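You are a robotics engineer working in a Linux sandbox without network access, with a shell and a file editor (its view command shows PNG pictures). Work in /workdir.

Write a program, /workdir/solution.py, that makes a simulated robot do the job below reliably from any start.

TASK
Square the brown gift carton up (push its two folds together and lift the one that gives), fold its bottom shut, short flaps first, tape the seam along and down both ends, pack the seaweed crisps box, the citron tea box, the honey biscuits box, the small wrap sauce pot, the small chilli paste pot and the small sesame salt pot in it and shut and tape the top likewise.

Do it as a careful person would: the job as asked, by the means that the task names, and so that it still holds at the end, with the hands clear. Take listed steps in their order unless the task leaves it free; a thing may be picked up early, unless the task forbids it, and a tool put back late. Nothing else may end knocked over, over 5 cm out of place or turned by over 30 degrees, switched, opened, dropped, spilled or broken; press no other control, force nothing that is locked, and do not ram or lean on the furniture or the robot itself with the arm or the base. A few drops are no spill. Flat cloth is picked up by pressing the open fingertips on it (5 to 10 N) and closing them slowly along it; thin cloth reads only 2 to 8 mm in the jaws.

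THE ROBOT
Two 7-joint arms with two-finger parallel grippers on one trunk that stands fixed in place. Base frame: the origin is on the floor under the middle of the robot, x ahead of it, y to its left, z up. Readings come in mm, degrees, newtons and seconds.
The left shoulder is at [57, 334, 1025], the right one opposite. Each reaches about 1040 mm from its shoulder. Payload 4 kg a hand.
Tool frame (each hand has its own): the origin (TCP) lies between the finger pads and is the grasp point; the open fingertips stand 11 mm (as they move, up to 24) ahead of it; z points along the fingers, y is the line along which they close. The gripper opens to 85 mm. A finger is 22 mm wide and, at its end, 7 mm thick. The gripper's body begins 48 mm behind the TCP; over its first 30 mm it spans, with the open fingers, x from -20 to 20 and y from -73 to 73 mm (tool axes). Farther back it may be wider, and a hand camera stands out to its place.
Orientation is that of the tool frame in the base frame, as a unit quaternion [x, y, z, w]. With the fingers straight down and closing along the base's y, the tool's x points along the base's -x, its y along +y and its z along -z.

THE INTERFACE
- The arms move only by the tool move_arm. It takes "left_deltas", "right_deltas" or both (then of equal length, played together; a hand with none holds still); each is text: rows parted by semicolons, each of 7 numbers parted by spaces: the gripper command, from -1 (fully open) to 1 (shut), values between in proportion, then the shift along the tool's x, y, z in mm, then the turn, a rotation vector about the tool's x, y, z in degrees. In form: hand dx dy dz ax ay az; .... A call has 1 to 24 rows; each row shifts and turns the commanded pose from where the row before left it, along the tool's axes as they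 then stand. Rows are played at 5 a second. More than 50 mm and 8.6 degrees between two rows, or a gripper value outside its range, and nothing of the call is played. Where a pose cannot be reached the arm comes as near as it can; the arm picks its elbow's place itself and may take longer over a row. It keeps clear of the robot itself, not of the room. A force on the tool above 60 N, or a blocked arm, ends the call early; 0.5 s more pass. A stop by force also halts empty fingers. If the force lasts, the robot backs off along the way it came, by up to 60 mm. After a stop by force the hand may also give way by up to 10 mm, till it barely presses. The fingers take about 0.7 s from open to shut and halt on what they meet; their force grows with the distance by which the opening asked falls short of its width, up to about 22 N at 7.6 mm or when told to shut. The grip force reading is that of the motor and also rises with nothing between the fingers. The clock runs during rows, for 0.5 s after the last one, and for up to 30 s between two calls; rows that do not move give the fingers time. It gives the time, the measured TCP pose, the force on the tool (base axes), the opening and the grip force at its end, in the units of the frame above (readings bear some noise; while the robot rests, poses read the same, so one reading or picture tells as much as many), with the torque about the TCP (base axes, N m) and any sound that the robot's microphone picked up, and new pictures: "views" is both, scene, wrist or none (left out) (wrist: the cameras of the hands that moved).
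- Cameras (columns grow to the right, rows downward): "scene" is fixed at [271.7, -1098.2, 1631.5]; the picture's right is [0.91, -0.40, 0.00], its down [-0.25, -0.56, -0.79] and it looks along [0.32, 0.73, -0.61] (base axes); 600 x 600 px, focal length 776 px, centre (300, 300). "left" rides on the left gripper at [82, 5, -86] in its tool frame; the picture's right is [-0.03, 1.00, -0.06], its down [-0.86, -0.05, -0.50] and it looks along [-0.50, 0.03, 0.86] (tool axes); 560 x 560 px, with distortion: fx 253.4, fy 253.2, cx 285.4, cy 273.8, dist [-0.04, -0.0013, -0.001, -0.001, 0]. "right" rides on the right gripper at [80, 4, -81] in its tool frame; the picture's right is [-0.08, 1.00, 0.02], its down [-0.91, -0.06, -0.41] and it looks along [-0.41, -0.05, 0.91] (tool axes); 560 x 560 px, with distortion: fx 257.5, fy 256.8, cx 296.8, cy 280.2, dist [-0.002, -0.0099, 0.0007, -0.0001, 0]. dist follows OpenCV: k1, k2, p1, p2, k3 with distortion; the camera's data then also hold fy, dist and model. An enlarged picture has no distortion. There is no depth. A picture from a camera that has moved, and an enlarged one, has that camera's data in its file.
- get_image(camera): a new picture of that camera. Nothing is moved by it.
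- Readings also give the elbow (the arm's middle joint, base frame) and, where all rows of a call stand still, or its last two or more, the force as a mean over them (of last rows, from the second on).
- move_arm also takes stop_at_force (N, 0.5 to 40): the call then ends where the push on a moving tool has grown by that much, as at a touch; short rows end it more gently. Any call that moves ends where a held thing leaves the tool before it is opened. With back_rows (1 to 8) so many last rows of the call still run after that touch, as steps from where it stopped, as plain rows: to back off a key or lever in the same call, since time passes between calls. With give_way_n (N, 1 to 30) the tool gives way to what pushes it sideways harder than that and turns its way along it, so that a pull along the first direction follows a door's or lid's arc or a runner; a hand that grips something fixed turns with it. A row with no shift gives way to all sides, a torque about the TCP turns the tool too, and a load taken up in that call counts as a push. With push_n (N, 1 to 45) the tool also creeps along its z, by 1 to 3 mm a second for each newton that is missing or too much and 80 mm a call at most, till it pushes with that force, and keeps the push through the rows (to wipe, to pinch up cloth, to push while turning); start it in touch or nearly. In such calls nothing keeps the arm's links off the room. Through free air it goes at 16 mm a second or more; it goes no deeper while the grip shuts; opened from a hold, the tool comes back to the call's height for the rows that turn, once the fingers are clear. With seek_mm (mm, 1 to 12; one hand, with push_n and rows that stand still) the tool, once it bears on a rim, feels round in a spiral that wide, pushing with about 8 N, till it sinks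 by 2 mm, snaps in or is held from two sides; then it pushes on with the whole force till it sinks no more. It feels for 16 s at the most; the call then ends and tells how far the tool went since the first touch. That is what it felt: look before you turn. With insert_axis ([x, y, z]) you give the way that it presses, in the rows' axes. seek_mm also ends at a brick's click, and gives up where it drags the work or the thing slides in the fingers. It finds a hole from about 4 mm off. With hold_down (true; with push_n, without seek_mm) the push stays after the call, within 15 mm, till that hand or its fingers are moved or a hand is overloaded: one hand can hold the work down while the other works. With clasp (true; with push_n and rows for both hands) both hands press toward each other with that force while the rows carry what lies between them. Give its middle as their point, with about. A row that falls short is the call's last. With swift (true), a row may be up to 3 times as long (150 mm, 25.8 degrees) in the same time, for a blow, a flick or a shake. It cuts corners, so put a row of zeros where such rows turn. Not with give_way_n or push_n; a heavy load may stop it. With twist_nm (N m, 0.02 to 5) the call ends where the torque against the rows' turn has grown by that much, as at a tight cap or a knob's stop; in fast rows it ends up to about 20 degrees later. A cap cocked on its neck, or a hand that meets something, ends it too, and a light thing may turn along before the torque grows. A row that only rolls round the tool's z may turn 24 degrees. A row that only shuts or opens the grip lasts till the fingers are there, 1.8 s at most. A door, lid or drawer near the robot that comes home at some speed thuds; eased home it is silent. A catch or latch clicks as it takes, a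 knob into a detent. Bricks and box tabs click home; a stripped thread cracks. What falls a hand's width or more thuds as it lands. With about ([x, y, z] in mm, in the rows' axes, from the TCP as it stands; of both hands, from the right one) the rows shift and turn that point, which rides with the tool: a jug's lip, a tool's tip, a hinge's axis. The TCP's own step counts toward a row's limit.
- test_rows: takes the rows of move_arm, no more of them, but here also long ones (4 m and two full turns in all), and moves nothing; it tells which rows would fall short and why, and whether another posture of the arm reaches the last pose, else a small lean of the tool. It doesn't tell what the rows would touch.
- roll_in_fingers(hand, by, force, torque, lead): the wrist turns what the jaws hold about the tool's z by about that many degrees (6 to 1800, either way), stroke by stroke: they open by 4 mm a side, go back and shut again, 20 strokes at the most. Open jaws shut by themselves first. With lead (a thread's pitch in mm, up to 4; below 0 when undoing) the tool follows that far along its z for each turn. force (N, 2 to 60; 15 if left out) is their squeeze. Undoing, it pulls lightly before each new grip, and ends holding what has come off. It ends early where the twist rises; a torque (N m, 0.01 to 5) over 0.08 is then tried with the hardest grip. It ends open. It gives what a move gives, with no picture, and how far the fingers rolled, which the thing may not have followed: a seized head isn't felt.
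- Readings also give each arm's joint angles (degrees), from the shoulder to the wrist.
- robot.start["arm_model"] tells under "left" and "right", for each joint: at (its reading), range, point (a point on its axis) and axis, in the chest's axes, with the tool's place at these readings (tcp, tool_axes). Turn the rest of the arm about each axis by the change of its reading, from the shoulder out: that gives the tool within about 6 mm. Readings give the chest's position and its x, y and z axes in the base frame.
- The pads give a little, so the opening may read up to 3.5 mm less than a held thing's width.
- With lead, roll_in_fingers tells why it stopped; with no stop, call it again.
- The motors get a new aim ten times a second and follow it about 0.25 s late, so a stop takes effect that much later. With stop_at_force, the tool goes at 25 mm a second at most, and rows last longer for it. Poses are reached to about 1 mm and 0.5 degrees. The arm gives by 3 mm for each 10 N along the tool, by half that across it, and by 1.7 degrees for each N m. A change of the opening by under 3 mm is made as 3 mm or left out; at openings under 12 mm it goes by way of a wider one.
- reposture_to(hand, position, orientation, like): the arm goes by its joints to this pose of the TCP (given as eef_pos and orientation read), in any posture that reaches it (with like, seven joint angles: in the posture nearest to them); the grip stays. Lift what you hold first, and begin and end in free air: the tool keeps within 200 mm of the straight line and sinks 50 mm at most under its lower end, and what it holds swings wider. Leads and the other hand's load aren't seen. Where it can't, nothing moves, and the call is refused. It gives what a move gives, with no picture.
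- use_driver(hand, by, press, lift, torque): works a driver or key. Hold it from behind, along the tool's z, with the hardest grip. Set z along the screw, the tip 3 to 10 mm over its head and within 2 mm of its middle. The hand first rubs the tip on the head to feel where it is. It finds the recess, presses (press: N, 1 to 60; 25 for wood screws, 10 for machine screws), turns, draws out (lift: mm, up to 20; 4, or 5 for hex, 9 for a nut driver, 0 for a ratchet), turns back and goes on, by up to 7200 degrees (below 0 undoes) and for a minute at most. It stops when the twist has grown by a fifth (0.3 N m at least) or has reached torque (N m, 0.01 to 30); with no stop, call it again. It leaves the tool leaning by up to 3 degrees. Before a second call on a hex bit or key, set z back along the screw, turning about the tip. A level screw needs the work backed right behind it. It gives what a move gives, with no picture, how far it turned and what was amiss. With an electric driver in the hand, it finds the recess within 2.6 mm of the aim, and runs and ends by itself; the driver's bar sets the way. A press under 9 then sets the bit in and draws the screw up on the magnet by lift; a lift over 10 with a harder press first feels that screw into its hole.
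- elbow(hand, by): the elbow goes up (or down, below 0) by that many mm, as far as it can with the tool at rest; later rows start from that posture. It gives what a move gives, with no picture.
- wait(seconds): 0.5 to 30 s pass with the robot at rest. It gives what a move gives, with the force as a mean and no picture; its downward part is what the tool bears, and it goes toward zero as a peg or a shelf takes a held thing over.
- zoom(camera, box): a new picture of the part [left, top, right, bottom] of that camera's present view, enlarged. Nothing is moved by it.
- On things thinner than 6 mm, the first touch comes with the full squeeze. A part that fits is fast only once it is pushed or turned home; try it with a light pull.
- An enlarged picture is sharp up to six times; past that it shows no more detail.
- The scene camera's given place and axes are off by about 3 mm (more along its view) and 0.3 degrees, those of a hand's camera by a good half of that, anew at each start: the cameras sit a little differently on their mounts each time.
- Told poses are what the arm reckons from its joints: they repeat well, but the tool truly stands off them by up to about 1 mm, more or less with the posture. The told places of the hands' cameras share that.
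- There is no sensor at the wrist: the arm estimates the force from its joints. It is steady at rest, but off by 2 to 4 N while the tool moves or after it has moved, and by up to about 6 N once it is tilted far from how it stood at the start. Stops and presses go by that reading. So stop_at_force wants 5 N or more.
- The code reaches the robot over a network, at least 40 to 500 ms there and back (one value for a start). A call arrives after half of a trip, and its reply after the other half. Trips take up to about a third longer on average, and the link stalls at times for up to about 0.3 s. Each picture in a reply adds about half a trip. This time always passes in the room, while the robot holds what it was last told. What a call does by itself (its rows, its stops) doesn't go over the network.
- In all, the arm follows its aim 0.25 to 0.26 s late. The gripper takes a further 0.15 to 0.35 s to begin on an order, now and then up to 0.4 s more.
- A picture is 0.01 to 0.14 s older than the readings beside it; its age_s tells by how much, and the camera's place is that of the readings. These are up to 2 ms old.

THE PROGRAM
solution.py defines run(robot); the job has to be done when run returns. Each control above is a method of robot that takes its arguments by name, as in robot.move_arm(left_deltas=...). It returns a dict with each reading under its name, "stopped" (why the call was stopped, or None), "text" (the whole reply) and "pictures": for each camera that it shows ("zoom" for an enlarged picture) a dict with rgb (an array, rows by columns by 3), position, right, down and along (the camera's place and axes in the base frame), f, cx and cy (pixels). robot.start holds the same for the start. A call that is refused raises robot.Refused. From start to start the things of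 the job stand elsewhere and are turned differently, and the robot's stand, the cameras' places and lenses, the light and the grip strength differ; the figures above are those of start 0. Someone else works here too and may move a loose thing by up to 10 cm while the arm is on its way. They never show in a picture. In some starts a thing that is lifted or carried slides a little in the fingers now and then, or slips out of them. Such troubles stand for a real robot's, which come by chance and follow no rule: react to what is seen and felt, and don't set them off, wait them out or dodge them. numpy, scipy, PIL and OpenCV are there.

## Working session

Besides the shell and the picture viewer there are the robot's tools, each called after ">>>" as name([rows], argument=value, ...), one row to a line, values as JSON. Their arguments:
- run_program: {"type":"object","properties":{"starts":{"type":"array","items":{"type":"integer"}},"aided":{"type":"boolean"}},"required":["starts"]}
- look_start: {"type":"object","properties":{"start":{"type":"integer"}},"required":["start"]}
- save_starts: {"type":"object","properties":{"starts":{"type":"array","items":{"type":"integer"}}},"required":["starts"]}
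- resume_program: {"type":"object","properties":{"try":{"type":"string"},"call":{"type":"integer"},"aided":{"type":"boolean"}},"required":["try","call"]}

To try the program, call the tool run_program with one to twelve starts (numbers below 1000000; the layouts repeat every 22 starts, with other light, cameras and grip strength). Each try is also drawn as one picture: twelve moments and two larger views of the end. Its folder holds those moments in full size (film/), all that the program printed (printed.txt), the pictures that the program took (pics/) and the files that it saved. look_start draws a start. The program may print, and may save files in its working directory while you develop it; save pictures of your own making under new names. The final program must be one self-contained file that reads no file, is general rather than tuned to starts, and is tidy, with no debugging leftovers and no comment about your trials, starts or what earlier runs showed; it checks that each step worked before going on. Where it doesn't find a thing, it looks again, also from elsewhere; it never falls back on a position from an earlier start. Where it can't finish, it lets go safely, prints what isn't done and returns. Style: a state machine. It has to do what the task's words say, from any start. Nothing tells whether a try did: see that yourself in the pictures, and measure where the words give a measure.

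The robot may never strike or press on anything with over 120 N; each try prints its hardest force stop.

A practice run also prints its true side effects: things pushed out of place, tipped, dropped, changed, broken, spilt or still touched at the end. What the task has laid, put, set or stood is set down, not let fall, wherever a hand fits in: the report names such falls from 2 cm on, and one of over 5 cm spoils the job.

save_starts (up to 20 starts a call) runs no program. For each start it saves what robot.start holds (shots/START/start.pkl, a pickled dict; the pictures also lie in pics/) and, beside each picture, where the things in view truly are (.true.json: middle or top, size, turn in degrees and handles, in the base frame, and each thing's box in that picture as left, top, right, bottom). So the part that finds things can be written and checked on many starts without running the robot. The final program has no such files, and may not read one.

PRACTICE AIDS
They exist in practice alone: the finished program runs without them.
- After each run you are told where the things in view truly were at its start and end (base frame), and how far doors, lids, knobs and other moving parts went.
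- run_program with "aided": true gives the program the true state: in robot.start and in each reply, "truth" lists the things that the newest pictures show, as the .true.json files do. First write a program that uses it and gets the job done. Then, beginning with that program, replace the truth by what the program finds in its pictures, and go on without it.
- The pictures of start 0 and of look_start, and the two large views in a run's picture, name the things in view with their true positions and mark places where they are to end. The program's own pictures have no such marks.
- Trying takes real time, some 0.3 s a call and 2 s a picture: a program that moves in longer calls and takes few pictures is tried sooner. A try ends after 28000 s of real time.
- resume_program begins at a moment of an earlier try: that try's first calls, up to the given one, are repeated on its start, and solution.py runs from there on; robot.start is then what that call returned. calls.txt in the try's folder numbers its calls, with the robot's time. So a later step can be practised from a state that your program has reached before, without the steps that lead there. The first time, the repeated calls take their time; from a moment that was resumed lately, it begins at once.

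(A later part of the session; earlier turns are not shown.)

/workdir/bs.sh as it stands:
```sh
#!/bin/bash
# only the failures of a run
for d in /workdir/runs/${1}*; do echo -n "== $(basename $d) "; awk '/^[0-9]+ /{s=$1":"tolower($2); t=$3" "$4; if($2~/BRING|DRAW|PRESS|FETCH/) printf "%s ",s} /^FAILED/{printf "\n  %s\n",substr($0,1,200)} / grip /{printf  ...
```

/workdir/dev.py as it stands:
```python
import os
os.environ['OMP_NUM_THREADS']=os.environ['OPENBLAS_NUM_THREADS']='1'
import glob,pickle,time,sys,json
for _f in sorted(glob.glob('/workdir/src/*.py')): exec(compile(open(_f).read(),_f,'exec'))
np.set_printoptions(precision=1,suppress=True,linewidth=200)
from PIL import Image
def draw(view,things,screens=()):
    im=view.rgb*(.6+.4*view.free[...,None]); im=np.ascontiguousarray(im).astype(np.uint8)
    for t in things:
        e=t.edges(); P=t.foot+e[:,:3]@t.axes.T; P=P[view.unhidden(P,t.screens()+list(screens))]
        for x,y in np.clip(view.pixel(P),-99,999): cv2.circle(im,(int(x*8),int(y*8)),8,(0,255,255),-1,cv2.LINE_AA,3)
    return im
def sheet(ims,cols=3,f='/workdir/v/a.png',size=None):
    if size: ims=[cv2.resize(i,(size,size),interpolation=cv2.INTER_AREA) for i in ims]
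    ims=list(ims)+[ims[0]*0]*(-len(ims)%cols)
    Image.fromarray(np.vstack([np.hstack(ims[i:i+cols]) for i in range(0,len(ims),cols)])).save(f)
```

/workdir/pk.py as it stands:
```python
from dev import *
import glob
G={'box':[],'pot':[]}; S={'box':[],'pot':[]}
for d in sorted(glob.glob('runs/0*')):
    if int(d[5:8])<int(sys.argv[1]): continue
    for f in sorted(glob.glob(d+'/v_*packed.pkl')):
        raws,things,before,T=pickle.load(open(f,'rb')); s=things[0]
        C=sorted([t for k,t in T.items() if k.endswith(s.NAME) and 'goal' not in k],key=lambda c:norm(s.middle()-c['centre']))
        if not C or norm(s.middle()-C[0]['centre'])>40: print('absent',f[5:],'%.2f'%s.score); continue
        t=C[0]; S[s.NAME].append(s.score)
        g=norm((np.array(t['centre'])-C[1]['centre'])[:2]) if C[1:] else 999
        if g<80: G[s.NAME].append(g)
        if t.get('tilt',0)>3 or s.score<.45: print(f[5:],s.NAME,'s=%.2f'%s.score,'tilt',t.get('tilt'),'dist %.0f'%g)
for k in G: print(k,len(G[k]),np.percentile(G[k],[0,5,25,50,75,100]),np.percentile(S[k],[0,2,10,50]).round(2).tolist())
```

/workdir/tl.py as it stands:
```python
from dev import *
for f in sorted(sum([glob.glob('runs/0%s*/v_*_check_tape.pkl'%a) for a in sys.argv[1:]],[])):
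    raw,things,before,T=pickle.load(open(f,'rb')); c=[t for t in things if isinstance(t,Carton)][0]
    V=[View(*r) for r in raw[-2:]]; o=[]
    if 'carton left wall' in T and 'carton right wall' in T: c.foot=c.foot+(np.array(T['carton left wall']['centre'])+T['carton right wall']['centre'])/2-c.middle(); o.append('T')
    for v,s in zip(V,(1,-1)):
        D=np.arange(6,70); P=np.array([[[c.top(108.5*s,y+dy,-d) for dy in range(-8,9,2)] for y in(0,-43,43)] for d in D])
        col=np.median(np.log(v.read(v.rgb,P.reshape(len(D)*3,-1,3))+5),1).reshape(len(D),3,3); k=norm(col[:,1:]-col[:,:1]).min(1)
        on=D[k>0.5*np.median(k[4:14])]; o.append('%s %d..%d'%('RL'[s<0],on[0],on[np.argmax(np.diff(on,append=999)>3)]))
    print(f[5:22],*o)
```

>>> run_program(starts=[84,85,88,90,92,93,94,96,97,98], aided=true)

```text
start 84: the program ran to its end; ended at 1310 s after 559 calls; force stops 0; side effects: none; picture: runs/075_start84/film.png
truly, at the start (base frame, mm): brown gift carton middle [707.0, -60.0, 739.0], turned -106.0 degrees; seaweed crisps box middle [736.0, 261.0, 759.0], turned 1.0 degrees; brown gift carton inside top [669.0, -49.0, 821.0], turned -106.0 degrees; citron tea box middle [760.0, 342.0, 759.0], turned 149.0 degrees; honey biscuits box middle [704.0, 197.0, 759.0], turned 10.0 degrees; small wrap sauce pot middle [641.0, 278.0, 759.0], turned 87.0 degrees; small chilli paste pot middle [626.0, 195.0, 759.0], turned 41.0 degrees; small sesame salt pot middle [674.0, 353.0, 759.0], turned 82.0 degrees; brown gift carton back bottom flap middle [580.0, -190.0, 749.0], turned to 0.0 degrees (shut 90.0, open 0.0); brown gift carton right bottom flap middle [577.0, -215.0, 742.0], turned to -0.0 degrees (shut 90.0, open 0.0);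 brown gift carton front bottom flap middle [624.0, -36.0, 739.0], turned to 0.0 degrees (shut 90.0, open 0.0); brown gift carton left bottom flap middle [635.0, -13.0, 746.0], turned to 0.0 degrees (shut 90.0, open 0.0); goods tray middle [694.0, 273.0, 743.0], turned 164.0 degrees; brown gift carton back wall middle [663.0, -214.0, 749.0], turned to 178.0 degrees (shut 90.0, open 0.0); brown gift carton right wall middle [656.0, -238.0, 742.0], turned to 2.0 degrees (shut 90.0, open 0.0); brown gift carton left wall middle [714.0, -36.0, 746.0], turned to 2.0 degrees (shut 90.0, open 0.0)
truly, at the end (base frame, mm): brown gift carton middle [716.0, -121.0, 785.0], turned -86.0 degrees; seaweed crisps box middle [629.0, -75.0, 799.0], turned -176.0 degrees; citron tea box middle [639.0, -189.0, 799.0], turned 4.0 degrees; honey biscuits box middle [633.0, -131.0, 797.0], turned 4.0 degrees; small wrap sauce pot middle [631.0, -66.0, 763.0], turned 105.0 degrees; small chilli paste pot middle [636.0, -128.0, 761.0], turned 134.0 degrees; small sesame salt pot middle [640.0, -191.0, 763.0], turned -29.0 degrees
truly, parts that move: brown gift carton back bottom flap turns from 90 (shut) to 0 (open) degrees: 0 at the start, 0 to 90.3 on the way, 90 at the end; brown gift carton right bottom flap turns from 90 (shut) to 0 (open) degrees: -0 at the start, -0 to 92 on the way, 89.7 at the end; brown gift carton front bottom flap turns from 90 (shut) to 0 (open) degrees: 0 at the start, -0.2 to 90.3 on the way, 90 at the end; brown gift carton left bottom flap turns from 90 (shut) to 0 (open) degrees: 0 at the start, 0 to 93.5 on the way, 89.7 at the end; brown gift carton back wall turns from 90 (shut) to 0 (open) degrees: 178 at the start, 45 to 178 on the way, 92.1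 at the end; brown gift carton right wall turns from 90 (shut) to 0 (open) degrees: 2 at the start, 2 to 135 on the way, 87.9 at the end; brown gift carton left wall turns from 90 (shut) to 0 (open) degrees: 2 at the start, 2 to 90.6 on the way, 87.9 at the end; brown gift carton right top flap turns from 90 (shut) to 0 (open) degrees: -0 at the start, -0 to 92.8 on the way, 90 at the end

start 85: the program ran to its end; ended at 1073 s after 482 calls; force stops 0; side effects: none; picture: runs/075_start85/film.png
truly, at the start (base frame, mm): brown gift carton middle [670.0, -205.0, 732.0], turned -111.0 degrees; seaweed crisps box middle [623.0, 172.0, 752.0], turned 11.0 degrees; brown gift carton inside top [633.0, -190.0, 814.0], turned -111.0 degrees; citron tea box middle [643.0, 3.0, 752.0], turned -6.0 degrees; honey biscuits box middle [629.0, 98.0, 752.0], turned 166.0 degrees; small wrap sauce pot middle [702.0, 169.0, 752.0], turned -91.0 degrees; small chilli paste pot middle [706.0, 86.0, 752.0], turned -53.0 degrees; small sesame salt pot middle [735.0, 21.0, 752.0], turned 173.0 degrees; brown gift carton back bottom flap middle [532.0, -323.0, 742.0], turned to 0.0 degrees (shut 90.0, open 0.0); brown gift carton right bottom flap middle [527.0, -348.0, 735.0], turned to -0.0 degrees (shut 90.0, open 0.0); brown gift carton front bottom flap middle [590.0, -174.0, 732.0], turned to 0.0 degrees (shut 90.0, open 0.0); brown gift carton back wall middle [613.0, -354.0, 742.0], turned to 178.0 degrees (shut 90.0, open 0.0); brown gift carton left bottom flap middle [602.0, -152.0, 739.0], turned to 0.0 degrees (shut 90.0, open 0.0); brown gift carton left wall middle [679.0, -181.0, 739.0], turned to 2.0 degrees (shut 90.0, open 0.0);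 brown gift carton back top flap middle [693.0, -385.0, 742.0], turned to 0.0 degrees (shut 90.0, open 0.0); brown gift carton front top flap middle [751.0, -236.0, 732.0], turned to 0.0 degrees (shut 90.0, open 0.0)
truly, at the end (base frame, mm): brown gift carton middle [727.0, -254.0, 778.0], turned -92.0 degrees; seaweed crisps box middle [645.0, -310.0, 792.0], turned 178.0 degrees; brown gift carton inside top [645.0, -251.0, 738.0], turned -92.0 degrees; citron tea box middle [645.0, -254.0, 790.0], turned -1.0 degrees; honey biscuits box middle [646.0, -193.0, 792.0], turned 178.0 degrees; small wrap sauce pot middle [644.0, -312.0, 756.0], turned 145.0 degrees; small chilli paste pot middle [647.0, -190.0, 756.0], turned 19.0 degrees; small sesame salt pot middle [646.0, -250.0, 754.0], turned 97.0 degrees; brown gift carton right top flap middle [641.0, -319.0, 820.0], turned to 90.0 degrees (shut 90.0, open 0.0); brown gift carton right wall middle [640.0, -360.0, 778.0], turned to 88.0 degrees (shut 90.0, open 0.0); brown gift carton back top flap middle [603.0, -254.0, 823.0], turned to 90.3 degrees (shut 90.0, open 0.0); brown gift carton back wall middle [563.0, -253.0, 778.0], turned to 92.0 degrees (shut 90.0, open 0.0)
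truly, parts that move: brown gift carton back bottom flap turns from 90 (shut) to 0 (open) degrees: 0 at the start, 0 to 90.3 on the way, 90 at the end; brown gift carton right bottom flap turns from 90 (shut) to 0 (open) degrees: -0 at the start, -0 to 90.6 on the way, 89.7 at the end; brown gift carton front bottom flap turns from 90 (shut) to 0 (open) degrees: 0 at the start, 0 to 90.3 on the way, 90 at the end; brown gift carton back wall turns from 90 (shut) to 0 (open) degrees: 178 at the start, 45 to 178 on the way, 92 at the end; brown gift carton left bottom flap turns from 90 (shut) to 0 (open) degrees: 0 at the start, 0 to 91.1 on the way, 89.7 at the end; brown gift carton left wall turns from 90 (shut) to 0 (open) degrees: 2 at the start, 2 to 91.4 on the way, 88 at the end; brown gift carton back top flap turns from 90 (shut) to 0 (open) degrees: 0 at the start, 0 to 90.3 on the way, 90.3 at the end; brown gift carton front top flap turns from 90 (shut) to 0 (open) degrees: 0 at the start, 0 to 90.3 on the way, 90.3 at the end

start 88: the program ran to its end; ended at 1303 s after 525 calls; force stops 0; side effects: none; picture: runs/075_start88/film.png
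truly, at the start (base frame, mm): brown gift carton middle [706.0, -230.0, 738.0], turned -92.0 degrees; seaweed crisps box middle [714.0, 94.0, 758.0], turned -153.0 degrees; brown gift carton inside top [667.0, -229.0, 820.0], turned -92.0 degrees; citron tea box middle [692.0, 21.0, 758.0], turned 162.0 degrees; honey biscuits box middle [742.0, 187.0, 758.0], turned 159.0 degrees; small wrap sauce pot middle [634.0, 134.0, 758.0], turned 110.0 degrees; small chilli paste pot middle [665.0, 199.0, 758.0], turned 37.0 degrees; small sesame salt pot middle [613.0, 52.0, 758.0], turned 158.0 degrees; goods tray middle [682.0, 112.0, 742.0], turned 169.0 degrees; brown gift carton left bottom flap middle [625.0, -202.0, 745.0], turned to 0.0 degrees (shut 90.0, open 0.0); brown gift carton front bottom flap middle [620.0, -227.0, 738.0], turned to 0.0 degrees (shut 90.0, open 0.0); brown gift carton left wall middle [707.0, -205.0, 745.0], turned to 2.0 degrees (shut 90.0, open 0.0); brown gift carton back bottom flap middle [614.0, -387.0, 748.0], turned to 0.0 degrees (shut 90.0, open 0.0); brown gift carton right bottom flap middle [617.0, -412.0, 741.0], turned to -0.0 degrees (shut 90.0, open 0.0)
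truly, at the end (base frame, mm): brown gift carton middle [748.0, -234.0, 784.0], turned -91.0 degrees; seaweed crisps box middle [668.0, -174.0, 797.0], turned -2.0 degrees; brown gift carton inside top [667.0, -232.0, 744.0], turned -91.0 degrees; citron tea box middle [667.0, -236.0, 794.0], turned -2.0 degrees; honey biscuits box middle [665.0, -295.0, 797.0], turned -2.0 degrees; small wrap sauce pot middle [668.0, -174.0, 761.0], turned 169.0 degrees; small chilli paste pot middle [665.0, -298.0, 761.0], turned -78.0 degrees; small sesame salt pot middle [668.0, -235.0, 758.0], turned 62.0 degrees; brown gift carton right top flap middle [664.0, -301.0, 825.0], turned to 90.0 degrees (shut 90.0, open 0.0); brown gift carton right wall middle [664.0, -342.0, 784.0], turned to 88.0 degrees (shut 90.0, open 0.0); brown gift carton back top flap middle [625.0, -237.0, 829.0], turned to 90.3 degrees (shut 90.0, open 0.0); brown gift carton back wall middle [585.0, -236.0, 784.0], turned to 92.0 degrees (shut 90.0, open 0.0)
truly, parts that move: brown gift carton left bottom flap turns from 90 (shut) to 0 (open) degrees: 0 at the start, 0 to 91.7 on the way, 89.7 at the end; brown gift carton front bottom flap turns from 90 (shut) to 0 (open) degrees: 0 at the start, -0.5 to 90.3 on the way, 90 at the end; brown gift carton left wall turns from 90 (shut) to 0 (open) degrees: 2 at the start, 2 to 90.8 on the way, 88 at the end; brown gift carton back bottom flap turns from 90 (shut) to 0 (open) degrees: 0 at the start, 0 to 90.3 on the way, 90 at the end; brown gift carton right bottom flap turns from 90 (shut) to 0 (open) degrees: -0 at the start, -0 to 91.4 on the way, 89.7 at the end; brown gift carton back wall turns from 90 (shut) to 0 (open) degrees: 178 at the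 start, 45 to 178 on the way, 92 at the end; brown gift carton back top flap turns from 90 (shut) to 0 (open) degrees: 0 at the start, 0 to 90.3 on the way, 90.3 at the end; brown gift carton right wall turns from 90 (shut) to 0 (open) degrees: 2 at the start, 2 to 135 on the way, 88 at the end

start 90: the program ran to its end; ended at 1233 s after 488 calls; force stops 0; side effects: none; picture: runs/075_start90/film.png
truly, at the start (base frame, mm): brown gift carton middle [669.0, -205.0, 748.0], turned -92.0 degrees; seaweed crisps box middle [694.0, 50.0, 768.0], turned 136.0 degrees; brown gift carton inside top [629.0, -204.0, 830.0], turned -92.0 degrees; citron tea box middle [765.0, 76.0, 768.0], turned -46.0 degrees; honey biscuits box middle [617.0, 16.0, 768.0], turned 133.0 degrees; small wrap sauce pot middle [651.0, 115.0, 768.0], turned 30.0 degrees; small chilli paste pot middle [725.0, 161.0, 768.0], turned 15.0 degrees; small sesame salt pot middle [579.0, 106.0, 768.0], turned 179.0 degrees; brown gift carton left bottom flap middle [588.0, -177.0, 755.0], turned to 0.0 degrees (shut 90.0, open 0.0); brown gift carton front bottom flap middle [583.0, -202.0, 748.0], turned to 0.0 degrees (shut 90.0, open 0.0); brown gift carton back bottom flap middle [576.0, -361.0, 757.0], turned to 0.0 degrees (shut 90.0, open 0.0); brown gift carton left wall middle [670.0, -180.0, 755.0], turned to 2.0 degrees (shut 90.0, open 0.0); brown gift carton back wall middle [662.0, -365.0, 757.0], turned to 178.0 degrees (shut 90.0, open 0.0); brown gift carton left top flap middle [752.0, -183.0, 755.0], turned to 0.0 degrees (shut 90.0, open 0.0); brown gift carton front top flap middle [755.0, -209.0, 748.0], turned to 0.0 degrees (shut 90.0, open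 0.0); brown gift carton back top flap middle [749.0, -368.0, 757.0], turned to 0.0 degrees (shut 90.0, open 0.0)
truly, at the end (base frame, mm): brown gift carton middle [728.0, -277.0, 794.0], turned -93.0 degrees; seaweed crisps box middle [650.0, -217.0, 807.0], turned 176.0 degrees; brown gift carton inside top [646.0, -273.0, 754.0], turned -93.0 degrees; citron tea box middle [644.0, -336.0, 807.0], turned 177.0 degrees; honey biscuits box middle [647.0, -276.0, 804.0], turned 178.0 degrees; small wrap sauce pot middle [649.0, -215.0, 771.0], turned 9.0 degrees; small chilli paste pot middle [644.0, -336.0, 771.0], turned -90.0 degrees; small sesame salt pot middle [645.0, -275.0, 768.0], turned 39.0 degrees; brown gift carton right top flap middle [641.0, -341.0, 835.0], turned to 90.0 degrees (shut 90.0, open 0.0); brown gift carton right wall middle [641.0, -382.0, 794.0], turned to 88.0 degrees (shut 90.0, open 0.0); brown gift carton back top flap middle [605.0, -276.0, 839.0], turned to 90.3 degrees (shut 90.0, open 0.0); brown gift carton back wall middle [564.0, -274.0, 794.0], turned to 92.0 degrees (shut 90.0, open 0.0); brown gift carton front top flap middle [687.0, -275.0, 839.0], turned to 90.3 degrees (shut 90.0, open 0.0); red tape gun middle [723.0, -567.0, 775.0], turned 5.0 degrees
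truly, parts that move: brown gift carton left bottom flap turns from 90 (shut) to 0 (open) degrees: 0 at the start, 0 to 92 on the way, 89.7 at the end; brown gift carton front bottom flap turns from 90 (shut) to 0 (open) degrees: 0 at the start, -0.4 to 90.3 on the way, 90 at the end; brown gift carton back bottom flap turns from 90 (shut) to 0 (open) degrees: 0 at the start, 0 to 90.3 on the way, 90 at the end; brown gift carton left wall turns from 90 (shut) to 0 (open) degrees: 2 at the start, 2 to 90.9 on the way, 88 at the end; brown gift carton back wall turns from 90 (shut) to 0 (open) degrees: 178 at the start, 45 to 178 on the way, 92 at the end; brown gift carton left top flap turns from 90 (shut) to 0 (open) degrees: 0 at the start, 0 to 92.4 on the way, 90 at the end; brown gift carton front top flap turns from 90 (shut) to 0 (open) degrees: 0 at the start, -0.7 to 90.3 on the way, 90.3 at the end; brown gift carton back top flap turns from 90 (shut) to 0 (open) degrees: 0 at the start, 0 to 90.3 on the way, 90.3 at the end

start 92: the program ran to its end; ended at 1382 s after 559 calls; force stops 0; side effects: none; picture: runs/075_start92/film.png
truly, at the start (base frame, mm): seaweed crisps box middle [648.0, 124.0, 759.0], turned 72.0 degrees; brown gift carton inside top [671.0, -160.0, 821.0], turned -115.0 degrees; citron tea box middle [826.0, 124.0, 759.0], turned 170.0 degrees; honey biscuits box middle [735.0, 111.0, 759.0], turned 77.0 degrees; small wrap sauce pot middle [718.0, 37.0, 759.0], turned -138.0 degrees; small chilli paste pot middle [793.0, 10.0, 759.0], turned 89.0 degrees; small sesame salt pot middle [651.0, 42.0, 759.0], turned 96.0 degrees; brown gift carton back bottom flap middle [561.0, -285.0, 749.0],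 turned to 0.0 degrees (shut 90.0, open 0.0); brown gift carton right bottom flap middle [554.0, -310.0, 742.0], turned to -0.0 degrees (shut 90.0, open 0.0); brown gift carton front bottom flap middle [628.0, -140.0, 739.0], turned to 0.0 degrees (shut 90.0, open 0.0); brown gift carton left bottom flap middle [643.0, -119.0, 746.0], turned to 0.0 degrees (shut 90.0, open 0.0); brown gift carton back wall middle [639.0, -322.0, 749.0], turned to 178.0 degrees (shut 90.0, open 0.0); brown gift carton right wall middle [628.0, -345.0, 742.0], turned to 2.0 degrees (shut 90.0, open 0.0); brown gift carton left wall middle [717.0, -154.0, 746.0], turned to 2.0 degrees (shut 90.0, open 0.0); brown gift carton back top flap middle [717.0, -358.0, 749.0], turned to 0.0 degrees (shut 90.0, open 0.0); brown gift carton right top flap middle [703.0, -380.0, 742.0], turned to -0.0 degrees (shut 90.0, open 0.0)
truly, at the end (base frame, mm): brown gift carton middle [755.0, -226.0, 785.0], turned -92.0 degrees; seaweed crisps box middle [670.0, -282.0, 798.0], turned -2.0 degrees; brown gift carton inside top [673.0, -224.0, 745.0], turned -92.0 degrees; citron tea box middle [675.0, -166.0, 798.0], turned -1.0 degrees; honey biscuits box middle [671.0, -235.0, 796.0], turned 179.0 degrees; small wrap sauce pot middle [675.0, -165.0, 762.0], turned -90.0 degrees; small chilli paste pot middle [674.0, -226.0, 760.0], turned 37.0 degrees; small sesame salt pot middle [670.0, -288.0, 762.0], turned -50.0 degrees; brown gift carton right top flap middle [670.0, -292.0, 826.0], turned to 90.0 degrees (shut 90.0, open 0.0); brown gift carton right wall middle [670.0, -333.0, 785.0], turned to 88.0 degrees (shut 90.0, open 0.0); brown gift carton back top flap middle [632.0, -228.0,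 830.0], turned to 90.3 degrees (shut 90.0, open 0.0); red tape gun middle [714.0, -518.0, 766.0], turned 1.0 degrees; brown gift carton back wall middle [591.0, -227.0, 785.0], turned to 92.0 degrees (shut 90.0, open 0.0)
truly, parts that move: brown gift carton back bottom flap turns from 90 (shut) to 0 (open) degrees: 0 at the start, 0 to 90.3 on the way, 90 at the end; brown gift carton right bottom flap turns from 90 (shut) to 0 (open) degrees: -0 at the start, -0 to 92 on the way, 89.7 at the end; brown gift carton front bottom flap turns from 90 (shut) to 0 (open) degrees: 0 at the start, -0.1 to 90.1 on the way, 90 at the end; brown gift carton left bottom flap turns from 90 (shut) to 0 (open) degrees: 0 at the start, 0 to 93.2 on the way, 89.7 at the end; brown gift carton back wall turns from 90 (shut) to 0 (open) degrees: 178 at the start, 45 to 178 on the way, 92 at the end; brown gift carton right wall turns from 90 (shut) to 0 (open) degrees: 2 at the start, 2 to 135 on the way, 88 at the end; brown gift carton left wall turns from 90 (shut) to 0 (open) degrees: 2 at the start, 2 to 135 on the way, 88 at the end; brown gift carton back top flap turns from 90 (shut) to 0 (open) degrees: 0 at the start, 0 to 90.3 on the way, 90.3 at the end

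start 93: the program ran to its end; ended at 1242 s after 557 calls; force stops 0; side effects: none; picture: runs/075_start93/film.png
truly, at the start (base frame, mm): brown gift carton middle [667.0, -29.0, 733.0], turned -75.0 degrees; seaweed crisps box middle [733.0, 252.0, 753.0], turned -114.0 degrees; brown gift carton inside top [629.0, -39.0, 814.0], turned -75.0 degrees; citron tea box middle [689.0, 304.0, 753.0], turned -125.0 degrees; honey biscuits box middle [629.0, 355.0, 753.0], turned -125.0 degrees; small wrap sauce pot middle [563.0, 309.0, 753.0], turned 130.0 degrees; small chilli paste pot middle [667.0, 198.0, 753.0], turned 165.0 degrees; small sesame salt pot middle [613.0, 255.0, 753.0], turned 48.0 degrees; brown gift carton left bottom flap middle [581.0, -26.0, 739.0], turned to 0.0 degrees (shut 90.0, open 0.0); brown gift carton front bottom flap middle [584.0, -51.0, 733.0], turned to 0.0 degrees (shut 90.0, open 0.0); goods tray middle [657.0, 274.0, 737.0], turned -137.0 degrees; brown gift carton left wall middle [661.0, -5.0, 739.0], turned to 2.0 degrees (shut 90.0, open 0.0); brown gift carton back bottom flap middle [625.0, -206.0, 742.0], turned to 0.0 degrees (shut 90.0, open 0.0)
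truly, at the end (base frame, mm): brown gift carton middle [745.0, -128.0, 778.0], turned -87.0 degrees; seaweed crisps box middle [664.0, -135.0, 788.0], turned -177.0 degrees; brown gift carton inside top [663.0, -133.0, 739.0], turned -87.0 degrees; citron tea box middle [661.0, -77.0, 792.0], turned -177.0 degrees; honey biscuits box middle [667.0, -194.0, 792.0], turned -177.0 degrees; small wrap sauce pot middle [668.0, -196.0, 756.0], turned 28.0 degrees; small chilli paste pot middle [665.0, -135.0, 752.0], turned 31.0 degrees; small sesame salt pot middle [661.0, -74.0, 756.0], turned 97.0 degrees
truly, parts that move: brown gift carton left bottom flap turns from 90 (shut) to 0 (open) degrees: 0 at the start, 0 to 94.1 on the way, 89.7 at the end; brown gift carton front bottom flap turns from 90 (shut) to 0 (open) degrees: 0 at the start, -0.5 to 90.3 on the way, 90 at the end; brown gift carton left wall turns from 90 (shut) to 0 (open) degrees: 2 at the start, 2 to 91.2 on the way, 88 at the end; brown gift carton back bottom flap turns from 90 (shut) to 0 (open) degrees: 0 at the start, 0 to 90.3 on the way, 90 at the end; brown gift carton right bottom flap turns from 90 (shut) to 0 (open) degrees: -0 at the start, -0 to 91.4 on the way, 89.7 at the end; brown gift carton back wall turns from 90 (shut) to 0 (open) degrees: 178 at the start, 45 to 178 on the way, 92 at the end; brown gift carton right wall turns from 90 (shut) to 0 (open) degrees: 2 at the start, 2 to 135 on the way, 88 at the end; brown gift carton back top flap turns from 90 (shut) to 0 (open) degrees: 0 at the start, 0 to 90.3 on the way, 90.3 at the end

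start 94: the program ran to its end; ended at 1174 s after 501 calls; force stops 0; side effects: none; picture: runs/075_start94/film.png
truly, at the start (base frame, mm): brown gift carton middle [652.0, -208.0, 746.0], turned -114.0 degrees; seaweed crisps box middle [686.0, 15.0, 767.0], turned 169.0 degrees; brown gift carton inside top [616.0, -192.0, 828.0], turned -114.0 degrees; citron tea box middle [705.0, 95.0, 767.0], turned 72.0 degrees; honey biscuits box middle [715.0, 174.0, 767.0], turned 158.0 degrees; small wrap sauce pot middle [633.0, 105.0, 767.0], turned -6.0 degrees; small chilli paste pot middle [620.0, 214.0, 767.0], turned -63.0 degrees; small sesame salt pot middle [609.0, 29.0, 767.0], turned 37.0 degrees; brown gift carton left bottom flap middle [587.0, -152.0, 753.0], turned to 0.0 degrees (shut 90.0, open 0.0); brown gift carton front bottom flap middle [573.0, -173.0, 746.0], turned to 0.0 degrees (shut 90.0, open 0.0); brown gift carton back bottom flap middle [509.0, -319.0, 756.0], turned to 0.0 degrees (shut 90.0, open 0.0); brown gift carton left wall middle [662.0, -185.0, 753.0], turned to 2.0 degrees (shut 90.0, open 0.0); brown gift carton right bottom flap middle [502.0, -344.0, 749.0], turned to -0.0 degrees (shut 90.0, open 0.0); brown gift carton back wall middle [587.0, -354.0, 756.0], turned to 178.0 degrees (shut 90.0, open 0.0); brown gift carton right wall middle [577.0, -377.0, 749.0], turned to 2.0 degrees (shut 90.0, open 0.0); brown gift carton left top flap middle [738.0, -219.0, 753.0], turned to 0.0 degrees (shut 90.0, open 0.0)
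truly, at the end (base frame, mm): brown gift carton middle [739.0, -236.0, 792.0], turned -92.0 degrees; seaweed crisps box middle [657.0, -238.0, 804.0], turned 179.0 degrees; brown gift carton inside top [657.0, -233.0, 752.0], turned -92.0 degrees; citron tea box middle [658.0, -177.0, 806.0], turned -2.0 degrees; honey biscuits box middle [656.0, -294.0, 806.0], turned -2.0 degrees; small wrap sauce pot middle [659.0, -174.0, 770.0], turned 97.0 degrees; small chilli paste pot middle [656.0, -297.0, 770.0], turned 137.0 degrees; small sesame salt pot middle [659.0, -234.0, 768.0], turned -83.0 degrees; red tape gun middle [593.0, -568.0, 774.0], turned 8.0 degrees; brown gift carton right top flap middle [654.0, -302.0, 834.0], turned to 90.0 degrees (shut 90.0, open 0.0); brown gift carton right wall middle [654.0, -343.0, 792.0], turned to 88.0 degrees (shut 90.0, open 0.0); brown gift carton back top flap middle [616.0, -238.0, 838.0], turned to 90.3 degrees (shut 90.0, open 0.0); brown gift carton back wall middle [575.0, -236.0, 792.0], turned to 92.0 degrees (shut 90.0, open 0.0)
truly, parts that move: brown gift carton left bottom flap turns from 90 (shut) to 0 (open) degrees: 0 at the start, 0 to 92 on the way, 89.7 at the end; brown gift carton front bottom flap turns from 90 (shut) to 0 (open) degrees: 0 at the start, 0 to 90.3 on the way, 90 at the end; brown gift carton back bottom flap turns from 90 (shut) to 0 (open) degrees: 0 at the start, 0 to 90.3 on the way, 90 at the end; brown gift carton left wall turns from 90 (shut) to 0 (open) degrees: 2 at the start, 2 to 90.8 on the way, 88 at the end; brown gift carton right bottom flap turns from 90 (shut) to 0 (open) degrees: -0 at the start, -0 to 91.9 on the way, 89.7 at the end; brown gift carton back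 wall turns from 90 (shut) to 0 (open) degrees: 178 at the start, 45 to 178 on the way, 92 at the end; brown gift carton right wall turns from 90 (shut) to 0 (open) degrees: 2 at the start, 2 to 135 on the way, 88 at the end; brown gift carton left top flap turns from 90 (shut) to 0 (open) degrees: 0 at the start, 0 to 91.8 on the way, 90 at the end

start 96: the program ran to its end; ended at 690 s after 258 calls; force stops 0; side effects: none; picture: runs/075_start96/film.png
truly, at the start (base frame, mm): brown gift carton middle [687.0, -163.0, 737.0], turned -72.0 degrees; seaweed crisps box middle [600.0, 79.0, 757.0], turned -58.0 degrees; brown gift carton inside top [649.0, -175.0, 819.0], turned -72.0 degrees; citron tea box middle [760.0, 137.0, 757.0], turned 104.0 degrees; honey biscuits box middle [676.0, 100.0, 757.0], turned -23.0 degrees; small wrap sauce pot middle [716.0, 214.0, 757.0], turned -25.0 degrees; small chilli paste pot middle [566.0, 147.0, 757.0], turned 158.0 degrees; small sesame salt pot middle [649.0, 175.0, 757.0], turned 66.0 degrees; brown gift carton left bottom flap middle [601.0, -164.0, 744.0], turned to 0.0 degrees (shut 90.0, open 0.0); brown gift carton front bottom flap middle [605.0, -189.0, 737.0], turned to 0.0 degrees (shut 90.0, open 0.0); goods tray middle [672.0, 141.0, 741.0], turned 113.0 degrees; brown gift carton left wall middle [679.0, -139.0, 744.0], turned to 2.0 degrees (shut 90.0, open 0.0); brown gift carton back bottom flap middle [654.0, -341.0, 747.0], turned to 0.0 degrees (shut 90.0, open 0.0)
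truly, at the end (base frame, mm): brown gift carton middle [584.0, -193.0, 862.0], turned -91.0 degrees; seaweed crisps box middle [600.0, 79.0, 757.0], turned -58.0 degrees; brown gift carton inside top [666.0, -194.0, 902.0], turned -91.0 degrees; citron tea box middle [760.0, 137.0, 757.0], turned 104.0 degrees; honey biscuits box middle [676.0, 100.0, 757.0], turned -23.0 degrees; small wrap sauce pot middle [716.0, 214.0, 757.0], turned -25.0 degrees; small chilli paste pot middle [566.0, 147.0, 757.0], turned 158.0 degrees; small sesame salt pot middle [649.0, 175.0, 757.0], turned 66.0 degrees; goods tray middle [672.0, 141.0, 741.0], turned 113.0 degrees; red uniform t-shirt middle [932.0, 388.0, 776.0], its own corners (two of the hem, then the upper outer ends) [[814.0, 378.0, 741.0], [941.0, 400.0, 737.0], [846.0, 266.0, 744.0], [841.0, 444.0, 737.0]], the middle of its top edge [1050.0, 372.0, 740.0], 13% lying open; brown gift carton left wall middle [667.0, -89.0, 862.0], turned to 88.1 degrees (shut 90.0, open 0.0); brown gift carton left bottom flap middle [666.0, -130.0, 905.0], turned to 88.7 degrees (shut 90.0, open 0.0); brown gift carton left top flap middle [667.0, -89.0, 780.0], turned to 0.0 degrees (shut 90.0, open 0.0)
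truly, parts that move: brown gift carton left bottom flap turns from 90 (shut) to 0 (open) degrees: 0 at the start, 0 to 92.5 on the way, 88.7 at the end; brown gift carton front bottom flap turns from 90 (shut) to 0 (open) degrees: 0 at the start, 0 to 90.3 on the way, 52.3 at the end; brown gift carton left wall turns from 90 (shut) to 0 (open) degrees: 2 at the start, 2 to 90.7 on the way, 88.1 at the end; brown gift carton back bottom flap turns from 90 (shut) to 0 (open) degrees: 0 at the start, 0 to 90.3 on the way, 52.5 at the end; brown gift carton back wall turns from 90 (shut) to 0 (open) degrees: 178 at the start, 45 to 178 on the way, 91.9 at the end; brown gift carton right bottom flap turns from 90 (shut) to 0 (open) degrees: -0 at the start, -0 to 91.3 on the way, 88.7 at the end; brown gift carton back top flap turns from 90 (shut) to 0 (open) degrees: 0 at the start, 0 to 2.4 on the way, 1.4 at the end; brown gift carton left top flap turns from 90 (shut) to 0 (open) degrees: 0 at the start, 0 to 0 on the way, 0 at the end

start 97: the program ran to its end; ended at 1222 s after 517 calls; force stops 0; side effects: none; picture: runs/075_start97/film.png
truly, at the start (base frame, mm): seaweed crisps box middle [777.0, 211.0, 761.0], turned -18.0 degrees; brown gift carton inside top [636.0, -169.0, 822.0], turned -97.0 degrees; citron tea box middle [727.0, 53.0, 761.0], turned -28.0 degrees; honey biscuits box middle [749.0, 130.0, 761.0], turned -37.0 degrees; small wrap sauce pot middle [668.0, 153.0, 761.0], turned -44.0 degrees; small chilli paste pot middle [619.0, 62.0, 761.0], turned 106.0 degrees; small sesame salt pot middle [692.0, 221.0, 761.0], turned 54.0 degrees; brown gift carton left bottom flap middle [596.0, -139.0, 747.0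], turned to 0.0 degrees (shut 90.0, open 0.0); brown gift carton front bottom flap middle [590.0, -163.0, 741.0], turned to 0.0 degrees (shut 90.0, open 0.0); brown gift carton left wall middle [678.0, -148.0, 747.0], turned to 2.0 degrees (shut 90.0, open 0.0); brown gift carton back bottom flap middle [570.0, -322.0, 750.0], turned to 0.0 degrees (shut 90.0, open 0.0); brown gift carton right bottom flap middle [571.0, -347.0, 744.0], turned to -0.0 degrees (shut 90.0, open 0.0); brown gift carton back wall middle [656.0, -332.0, 750.0], turned to 178.0 degrees (shut 90.0, open 0.0); brown gift carton left top flap middle [760.0, -158.0, 747.0], turned to 0.0 degrees (shut 90.0, open 0.0); brown gift carton right wall middle [653.0, -357.0, 744.0], turned to 2.0 degrees (shut 90.0, open 0.0); brown gift carton front top flap middle [761.0, -184.0, 741.0], turned to 0.0 degrees (shut 90.0, open 0.0)
truly, at the end (base frame, mm): brown gift carton middle [753.0, -217.0, 786.0], turned -93.0 degrees; seaweed crisps box middle [672.0, -268.0, 800.0], turned 175.0 degrees; citron tea box middle [672.0, -216.0, 796.0], turned 177.0 degrees; honey biscuits box middle [676.0, -152.0, 800.0], turned -3.0 degrees; small wrap sauce pot middle [676.0, -155.0, 764.0], turned 24.0 degrees; small sesame salt pot middle [671.0, -273.0, 764.0], turned 3.0 degrees; brown gift carton right top flap middle [667.0, -282.0, 828.0], turned to 90.0 degrees (shut 90.0, open 0.0); brown gift carton right wall middle [666.0, -323.0, 786.0], turned to 88.0 degrees (shut 90.0, open 0.0); red tape gun middle [701.0, -536.0, 768.0], turned -11.0 degrees; brown gift carton back top flap middle [630.0, -217.0, 832.0], turned to 90.3 degrees (shut 90.0, open 0.0)
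truly, parts that move: brown gift carton left bottom flap turns from 90 (shut) to 0 (open) degrees: 0 at the start, 0 to 92.6 on the way, 89.7 at the end; brown gift carton front bottom flap turns from 90 (shut) to 0 (open) degrees: 0 at the start, -0.3 to 90.3 on the way, 90 at the end; brown gift carton left wall turns from 90 (shut) to 0 (open) degrees: 2 at the start, 2 to 135 on the way, 88 at the end; brown gift carton back bottom flap turns from 90 (shut) to 0 (open) degrees: 0 at the start, 0 to 90.3 on the way, 90 at the end; brown gift carton right bottom flap turns from 90 (shut) to 0 (open) degrees: -0 at the start, -0 to 90.9 on the way, 89.7 at the end; brown gift carton back wall turns from 90 (shut) to 0 (open) degrees: 178 at the start, 45 to 178 on the way, 92 at the end; brown gift carton left top flap turns from 90 (shut) to 0 (open) degrees: 0 at the start, 0 to 91.8 on the way, 90 at the end; brown gift carton right wall turns from 90 (shut) to 0 (open) degrees: 2 at the start, 2 to 135 on the way, 88 at the end

start 98: the program ran to its end; ended at 1219 s after 555 calls; force stops 0; side effects: none; picture: runs/075_start98/film.png
truly, at the start (base frame, mm): brown gift carton middle [675.0, -108.0, 734.0], turned -112.0 degrees; seaweed crisps box middle [807.0, 122.0, 754.0], turned 82.0 degrees; brown gift carton inside top [639.0, -94.0, 815.0], turned -112.0 degrees; citron tea box middle [652.0, 158.0, 754.0], turned 76.0 degrees; honey biscuits box middle [730.0, 124.0, 754.0], turned 165.0 degrees; small wrap sauce pot middle [632.0, 75.0, 754.0], turned -100.0 degrees; small chilli paste pot middle [791.0, 31.0, 754.0], turned 107.0 degrees; small sesame salt pot middle [704.0, 48.0, 754.0], turned -167.0 degrees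; brown gift carton back bottom flap middle [536.0, -225.0, 743.0], turned to 0.0 degrees (shut 90.0, open 0.0); brown gift carton right bottom flap middle [530.0, -249.0, 737.0], turned to -0.0 degrees (shut 90.0, open 0.0); brown gift carton front bottom flap middle [595.0, -76.0, 734.0], turned to 0.0 degrees (shut 90.0, open 0.0); brown gift carton left bottom flap middle [608.0, -54.0, 740.0], turned to 0.0 degrees (shut 90.0, open 0.0); brown gift carton back wall middle [616.0, -257.0, 743.0], turned to 178.0 degrees (shut 90.0, open 0.0); brown gift carton left wall middle [685.0, -85.0, 740.0], turned to 2.0 degrees (shut 90.0, open 0.0); brown gift carton back top flap middle [696.0, -289.0, 743.0], turned to 0.0 degrees (shut 90.0, open 0.0); brown gift carton front top flap middle [755.0, -140.0, 734.0], turned to 0.0 degrees (shut 90.0, open 0.0)
truly, at the end (base frame, mm): brown gift carton middle [726.0, -199.0, 779.0], turned -91.0 degrees; seaweed crisps box middle [644.0, -200.0, 789.0], turned -1.0 degrees; brown gift carton inside top [644.0, -197.0, 740.0], turned -91.0 degrees; citron tea box middle [644.0, -259.0, 793.0], turned -2.0 degrees; honey biscuits box middle [646.0, -141.0, 793.0], turned 178.0 degrees; small wrap sauce pot middle [644.0, -261.0, 757.0], turned 108.0 degrees; small chilli paste pot middle [645.0, -200.0, 753.0], turned 113.0 degrees; small sesame salt pot middle [646.0, -137.0, 757.0], turned -124.0 degrees; red tape gun middle [657.0, -485.0, 761.0], turned 1.0 degrees; brown gift carton right top flap middle [641.0, -266.0, 821.0], turned to 90.0 degrees (shut 90.0, open 0.0); brown gift carton right wall middle [641.0, -307.0, 779.0], turned to 88.0 degrees (shut 90.0, open 0.0); brown gift carton back top flap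 middle [603.0, -202.0, 825.0], turned to 90.3 degrees (shut 90.0, open 0.0)
truly, parts that move: brown gift carton back bottom flap turns from 90 (shut) to 0 (open) degrees: 0 at the start, 0 to 90.3 on the way, 90 at the end; brown gift carton right bottom flap turns from 90 (shut) to 0 (open) degrees: -0 at the start, -0 to 91.4 on the way, 89.7 at the end; brown gift carton front bottom flap turns from 90 (shut) to 0 (open) degrees: 0 at the start, -0.3 to 90.3 on the way, 90 at the end; brown gift carton left bottom flap turns from 90 (shut) to 0 (open) degrees: 0 at the start, 0 to 91.9 on the way, 89.7 at the end; brown gift carton back wall turns from 90 (shut) to 0 (open) degrees: 178 at the start, 45 to 178 on the way, 92 at the end; brown gift carton left wall turns from 90 (shut) to 0 (open) degrees: 2 at the start, 2 to 90.8 on the way, 88 at the end; brown gift carton back top flap turns from 90 (shut) to 0 (open) degrees: 0 at the start, 0 to 90.3 on the way, 90.3 at the end; brown gift carton front top flap turns from 90 (shut) to 0 (open) degrees: 0 at the start, 0 to 90.3 on the way, 90.3 at the end
```

```bash
cd /workdir; ./bs.sh 075; ./py tl.py 75 | cut -c5- | paste - -; ./py pk.py 75 | grep -v -e "tilt 4" -e absent
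```

```text
== 075_start84 (-0.1) 
  FAILED 254 Trouble('the left hand met something on its way') pack:651 pick_up:669 creep:213
(0.5) 556:end t=1310 real=1917
== 075_start85 (0.3) (0.8) 482:end t=1073 real=1614
== 075_start88 (0.4) (0.1) 522:end t=1303 real=1923
== 075_start90 (-0.2) 
  FAILED 280 Trouble('the pot is not where it was') pack:651 pick_up:668 g:51 confirm:130
(-0.1) 487:end t=1232 real=1793
== 075_start92 (0.3) (-0.4) 558:end t=1382 real=1941
== 075_start93 (0.4) (0.6) 554:end t=1242 real=1854
== 075_start94 (4.1) (0.4) 499:end t=1174 real=1760
== 075_start96 (0.3) 
  FAILED 181 Trouble('the right hand has lost what it held') tape:468 lead:457 go:199 move:176 heed:190
189:fetch_gun 
  FAILED 252 Trouble('the tape gun is not to be found') fetch_gun:524 find_fallen_gun:150
252:!fetch_gun 252:!fetch_gun t=690 real=966
== 075_start97 (3.3) (0.0) 516:end t=1222 real=1754
== 075_start98 (0.1) (0.2) 540:end t=1219 real=1807
start84/v_184 T R 6..57 L 6..55	start84/v_552 T R 6..69 L 6..69
start85/v_187 T R 6..60 L 6..63	start85/v_480 T R 6..69 L 6..69
start88/v_209 T R 6..57 L 6..57	start88/v_520 T R 6..69 L 6..69
start90/v_191 T R 6..61 L 6..69	start90/v_485 T R 6..69 L 6..69
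start92/v_206 T R 6..55 L 6..60	start92/v_556 T R 6..69 L 6..69
start93/v_185 T R 6..59 L 6..58	start93/v_551 T R 6..69 L 6..69
start94/v_186 T R 6..59 L 6..57	start94/v_497 T R 6..69 L 6..69
start97/v_188 T R 6..67 L 6..53	start97/v_513 T R 6..69 L 6..69
start98/v_213 T R 6..58 L 6..60	start98/v_537 T R 6..69 L 6..69
075_start93/v_311_packed.pkl pot s=0.44 tilt 0 dist 60
075_start93/v_369_packed.pkl box s=0.43 tilt 0 dist 438
075_start98/v_381_packed.pkl box s=0.43 tilt 0 dist 332
box 18 [48.  51.4 57.3 59.  60.  69. ] [0.43, 0.43, 0.48, 0.58]
pot 18 [57.  58.7 60.  61.1 62.8 64.1] [0.44, 0.46, 0.49, 0.59]
```

```bash
cd /workdir && ls runs/075_start96 | head -80 && tail -40 runs/075_start96/log.txt | cut -c1-260
```

```text
calls.txt
ck_000.pkl
ck_010.pkl
ck_024.pkl
ck_030.pkl
ck_042.pkl
ck_048.pkl
ck_067.pkl
ck_076.pkl
ck_094.pkl
ck_102.pkl
ck_119.pkl
ck_127.pkl
ck_138.pkl
ck_163.pkl
ck_172.pkl
ck_181.pkl
ck_189.pkl
ck_252.pkl
film
film.png
g_175.pkl
log.txt
moves.txt
o_010_survey.jpg
o_016_confirm.jpg
o_030_locate.jpg
o_036_confirm.jpg
o_048_locate.jpg
o_054_confirm.jpg
o_076_locate.jpg
o_084_confirm.jpg
o_102_locate.jpg
o_113_confirm.jpg
o_127_locate.jpg
o_133_confirm.jpg
o_142_confirm.jpg
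o_167_confirm.jpg
o_181_tape.jpg
o_189_locate.jpg
o_197_search.jpg
o_204_search.jpg
o_212_search.jpg
o_219_search.jpg
o_229_search.jpg
o_235_search.jpg
o_245_search.jpg
o_252_search.jpg
pics
printed.txt
solution.py
v_010_survey.pkl
v_016_confirm.pkl
v_030_locate.pkl
v_036_confirm.pkl
v_048_locate.pkl
v_054_confirm.pkl
v_076_locate.pkl
v_084_confirm.pkl
v_102_locate.pkl
v_113_confirm.pkl
v_127_locate.pkl
v_133_confirm.pkl
v_142_confirm.pkl
v_167_confirm.pkl
v_181_tape.pkl
v_189_locate.pkl
v_197_search.pkl
v_204_search.pkl
v_212_search.pkl
v_219_search.pkl
v_229_search.pkl
v_235_search.pkl
v_245_search.pkl
v_252_search.pkl
   76 locate carton [697.6 -242. 733.9] -84.2 s=0.47 l=4 r=6 n=7 f=-7 c=25 err [0.1 -1. -1.2] lw=24.5
76 SQUARE_UP t=189 real=290
   84 confirm carton [690.3 -245.3 733.9] -82.8 s=0.29 l=4 r=6 n=7 f=-7 c=25 err [-7.2 -4.3 -1.2] rw=24.5
94 INSPECT t=250 real=377
   102 locate carton [692.6 -166.3 733.9] -83.4 s=0.38 l=4 r=2 c=86 err [2.1 1.7 -1.7] lw=89
102 ROLL_OVER t=270 real=406
   REFUSED reposture_to right it found no way there; nothing moved
   REFUSED reposture_to right it found no way there; nothing moved
   REFUSED reposture_to right it found no way there; nothing moved
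   113 confirm carton [685.7 -168.9 733.9] -83.5 s=0.26 l=4 r=2 c=86 err [-4.3 -0.9 -1.7] lw=89 rw=89
119 INSPECT t=320 real=461
   127 locate carton [665.2 -208.9 733.9] -90.3 s=0.39 r=-2 c=90 err [1.2 -1.9 -2.1] lw=90.2 rw=90.2
127 FOLD_SHORT_FLAPS t=336 real=484
   133 confirm carton [662.8 -209.4 733.9] -90.0 s=0.38 r=-2 c=90 err [-1.2 -2.4 -2.1] lw=90.2 rw=90.2
138 FOLD_LONG_FLAPS t=370 real=526
   142 confirm carton [663.5 -206.5 733.9] -90.8 s=0.32 l=90 r=90 c=90 err [-1. -0.5 -2.1] lb=91.3 rb=91.2 lw=88.3 rw=88.3
163 TAKE_GUN t=428 real=628
   167 confirm tape gun [746.5 -501.2 733.9] -3.3 s=0.56 err [-1.5 1.8 -1.1] -0
172 TAPE t=453 real=668
   175 grip [1.3 2.9 -2.9 0. 0.8 0.1] s=0.64 true [0.2 0.4 28.7] 0.3
   179 press:461 heard: rip
   180 tape:465 heard: rip
   181 lead:457 heard: snap
FAILED 181 Trouble('the right hand has lost what it held') tape:468 lead:457 go:199 move:176 heed:190
181 !TAPE t=475 real=720
   189 locate carton [668.3 -198.2 733.9] -90.7 s=0.41 l=90 r=90 n=50 f=53 c=88 err [2.3 -2.2 -2.1] bb=52.5 fb=52.3 lb=88.7 rb=88.7 lw=88.1 rw=88.1
189 FETCH_GUN t=493 real=739
   197 search 0.13 [664.7 -716.4 761.9] [12.9 -4.9 36.5] ([[635.0, -735.0, 738.0]], 87.0, 90)
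   204 search 0.19 [637.7 -729.3 759.8] [86.2 -14.5 87.8] ([[635.0, -735.0, 738.0]], 87.0, 90)
   212 search 0.17 [668.9 -721.7 755.] [8.7 -7. 63.9] ([[635.0, -735.0, 738.0]], 87.0, 90)
   219 search 0.19 [638.1 -729.6 759.7] [86.4 -17.4 88.9] ([[635.0, -735.0, 738.0]], 87.0, 90)
   229 search 0.13 [783.9 -77.5 910.] [-87.3 34.4 -85.5] None
   235 search 0.11 [775.9 -34. 944.6] [-89.9 7.5 91.1] None
   REFUSED reposture_to right it found no way there; nothing moved
   REFUSED reposture_to right it found no way there; nothing moved
   REFUSED reposture_to right it found no way there; nothing moved
   245 search 0.12 [885.5 296.6 765.4] [141.3 -5.7 31.5] None
   252 search 0.15 [902. 313.8 758.3] [140.4 -6.4 54.9] None
FAILED 252 Trouble('the tape gun is not to be found') fetch_gun:524 find_fallen_gun:150
252 !FETCH_GUN t=690 real=966
```

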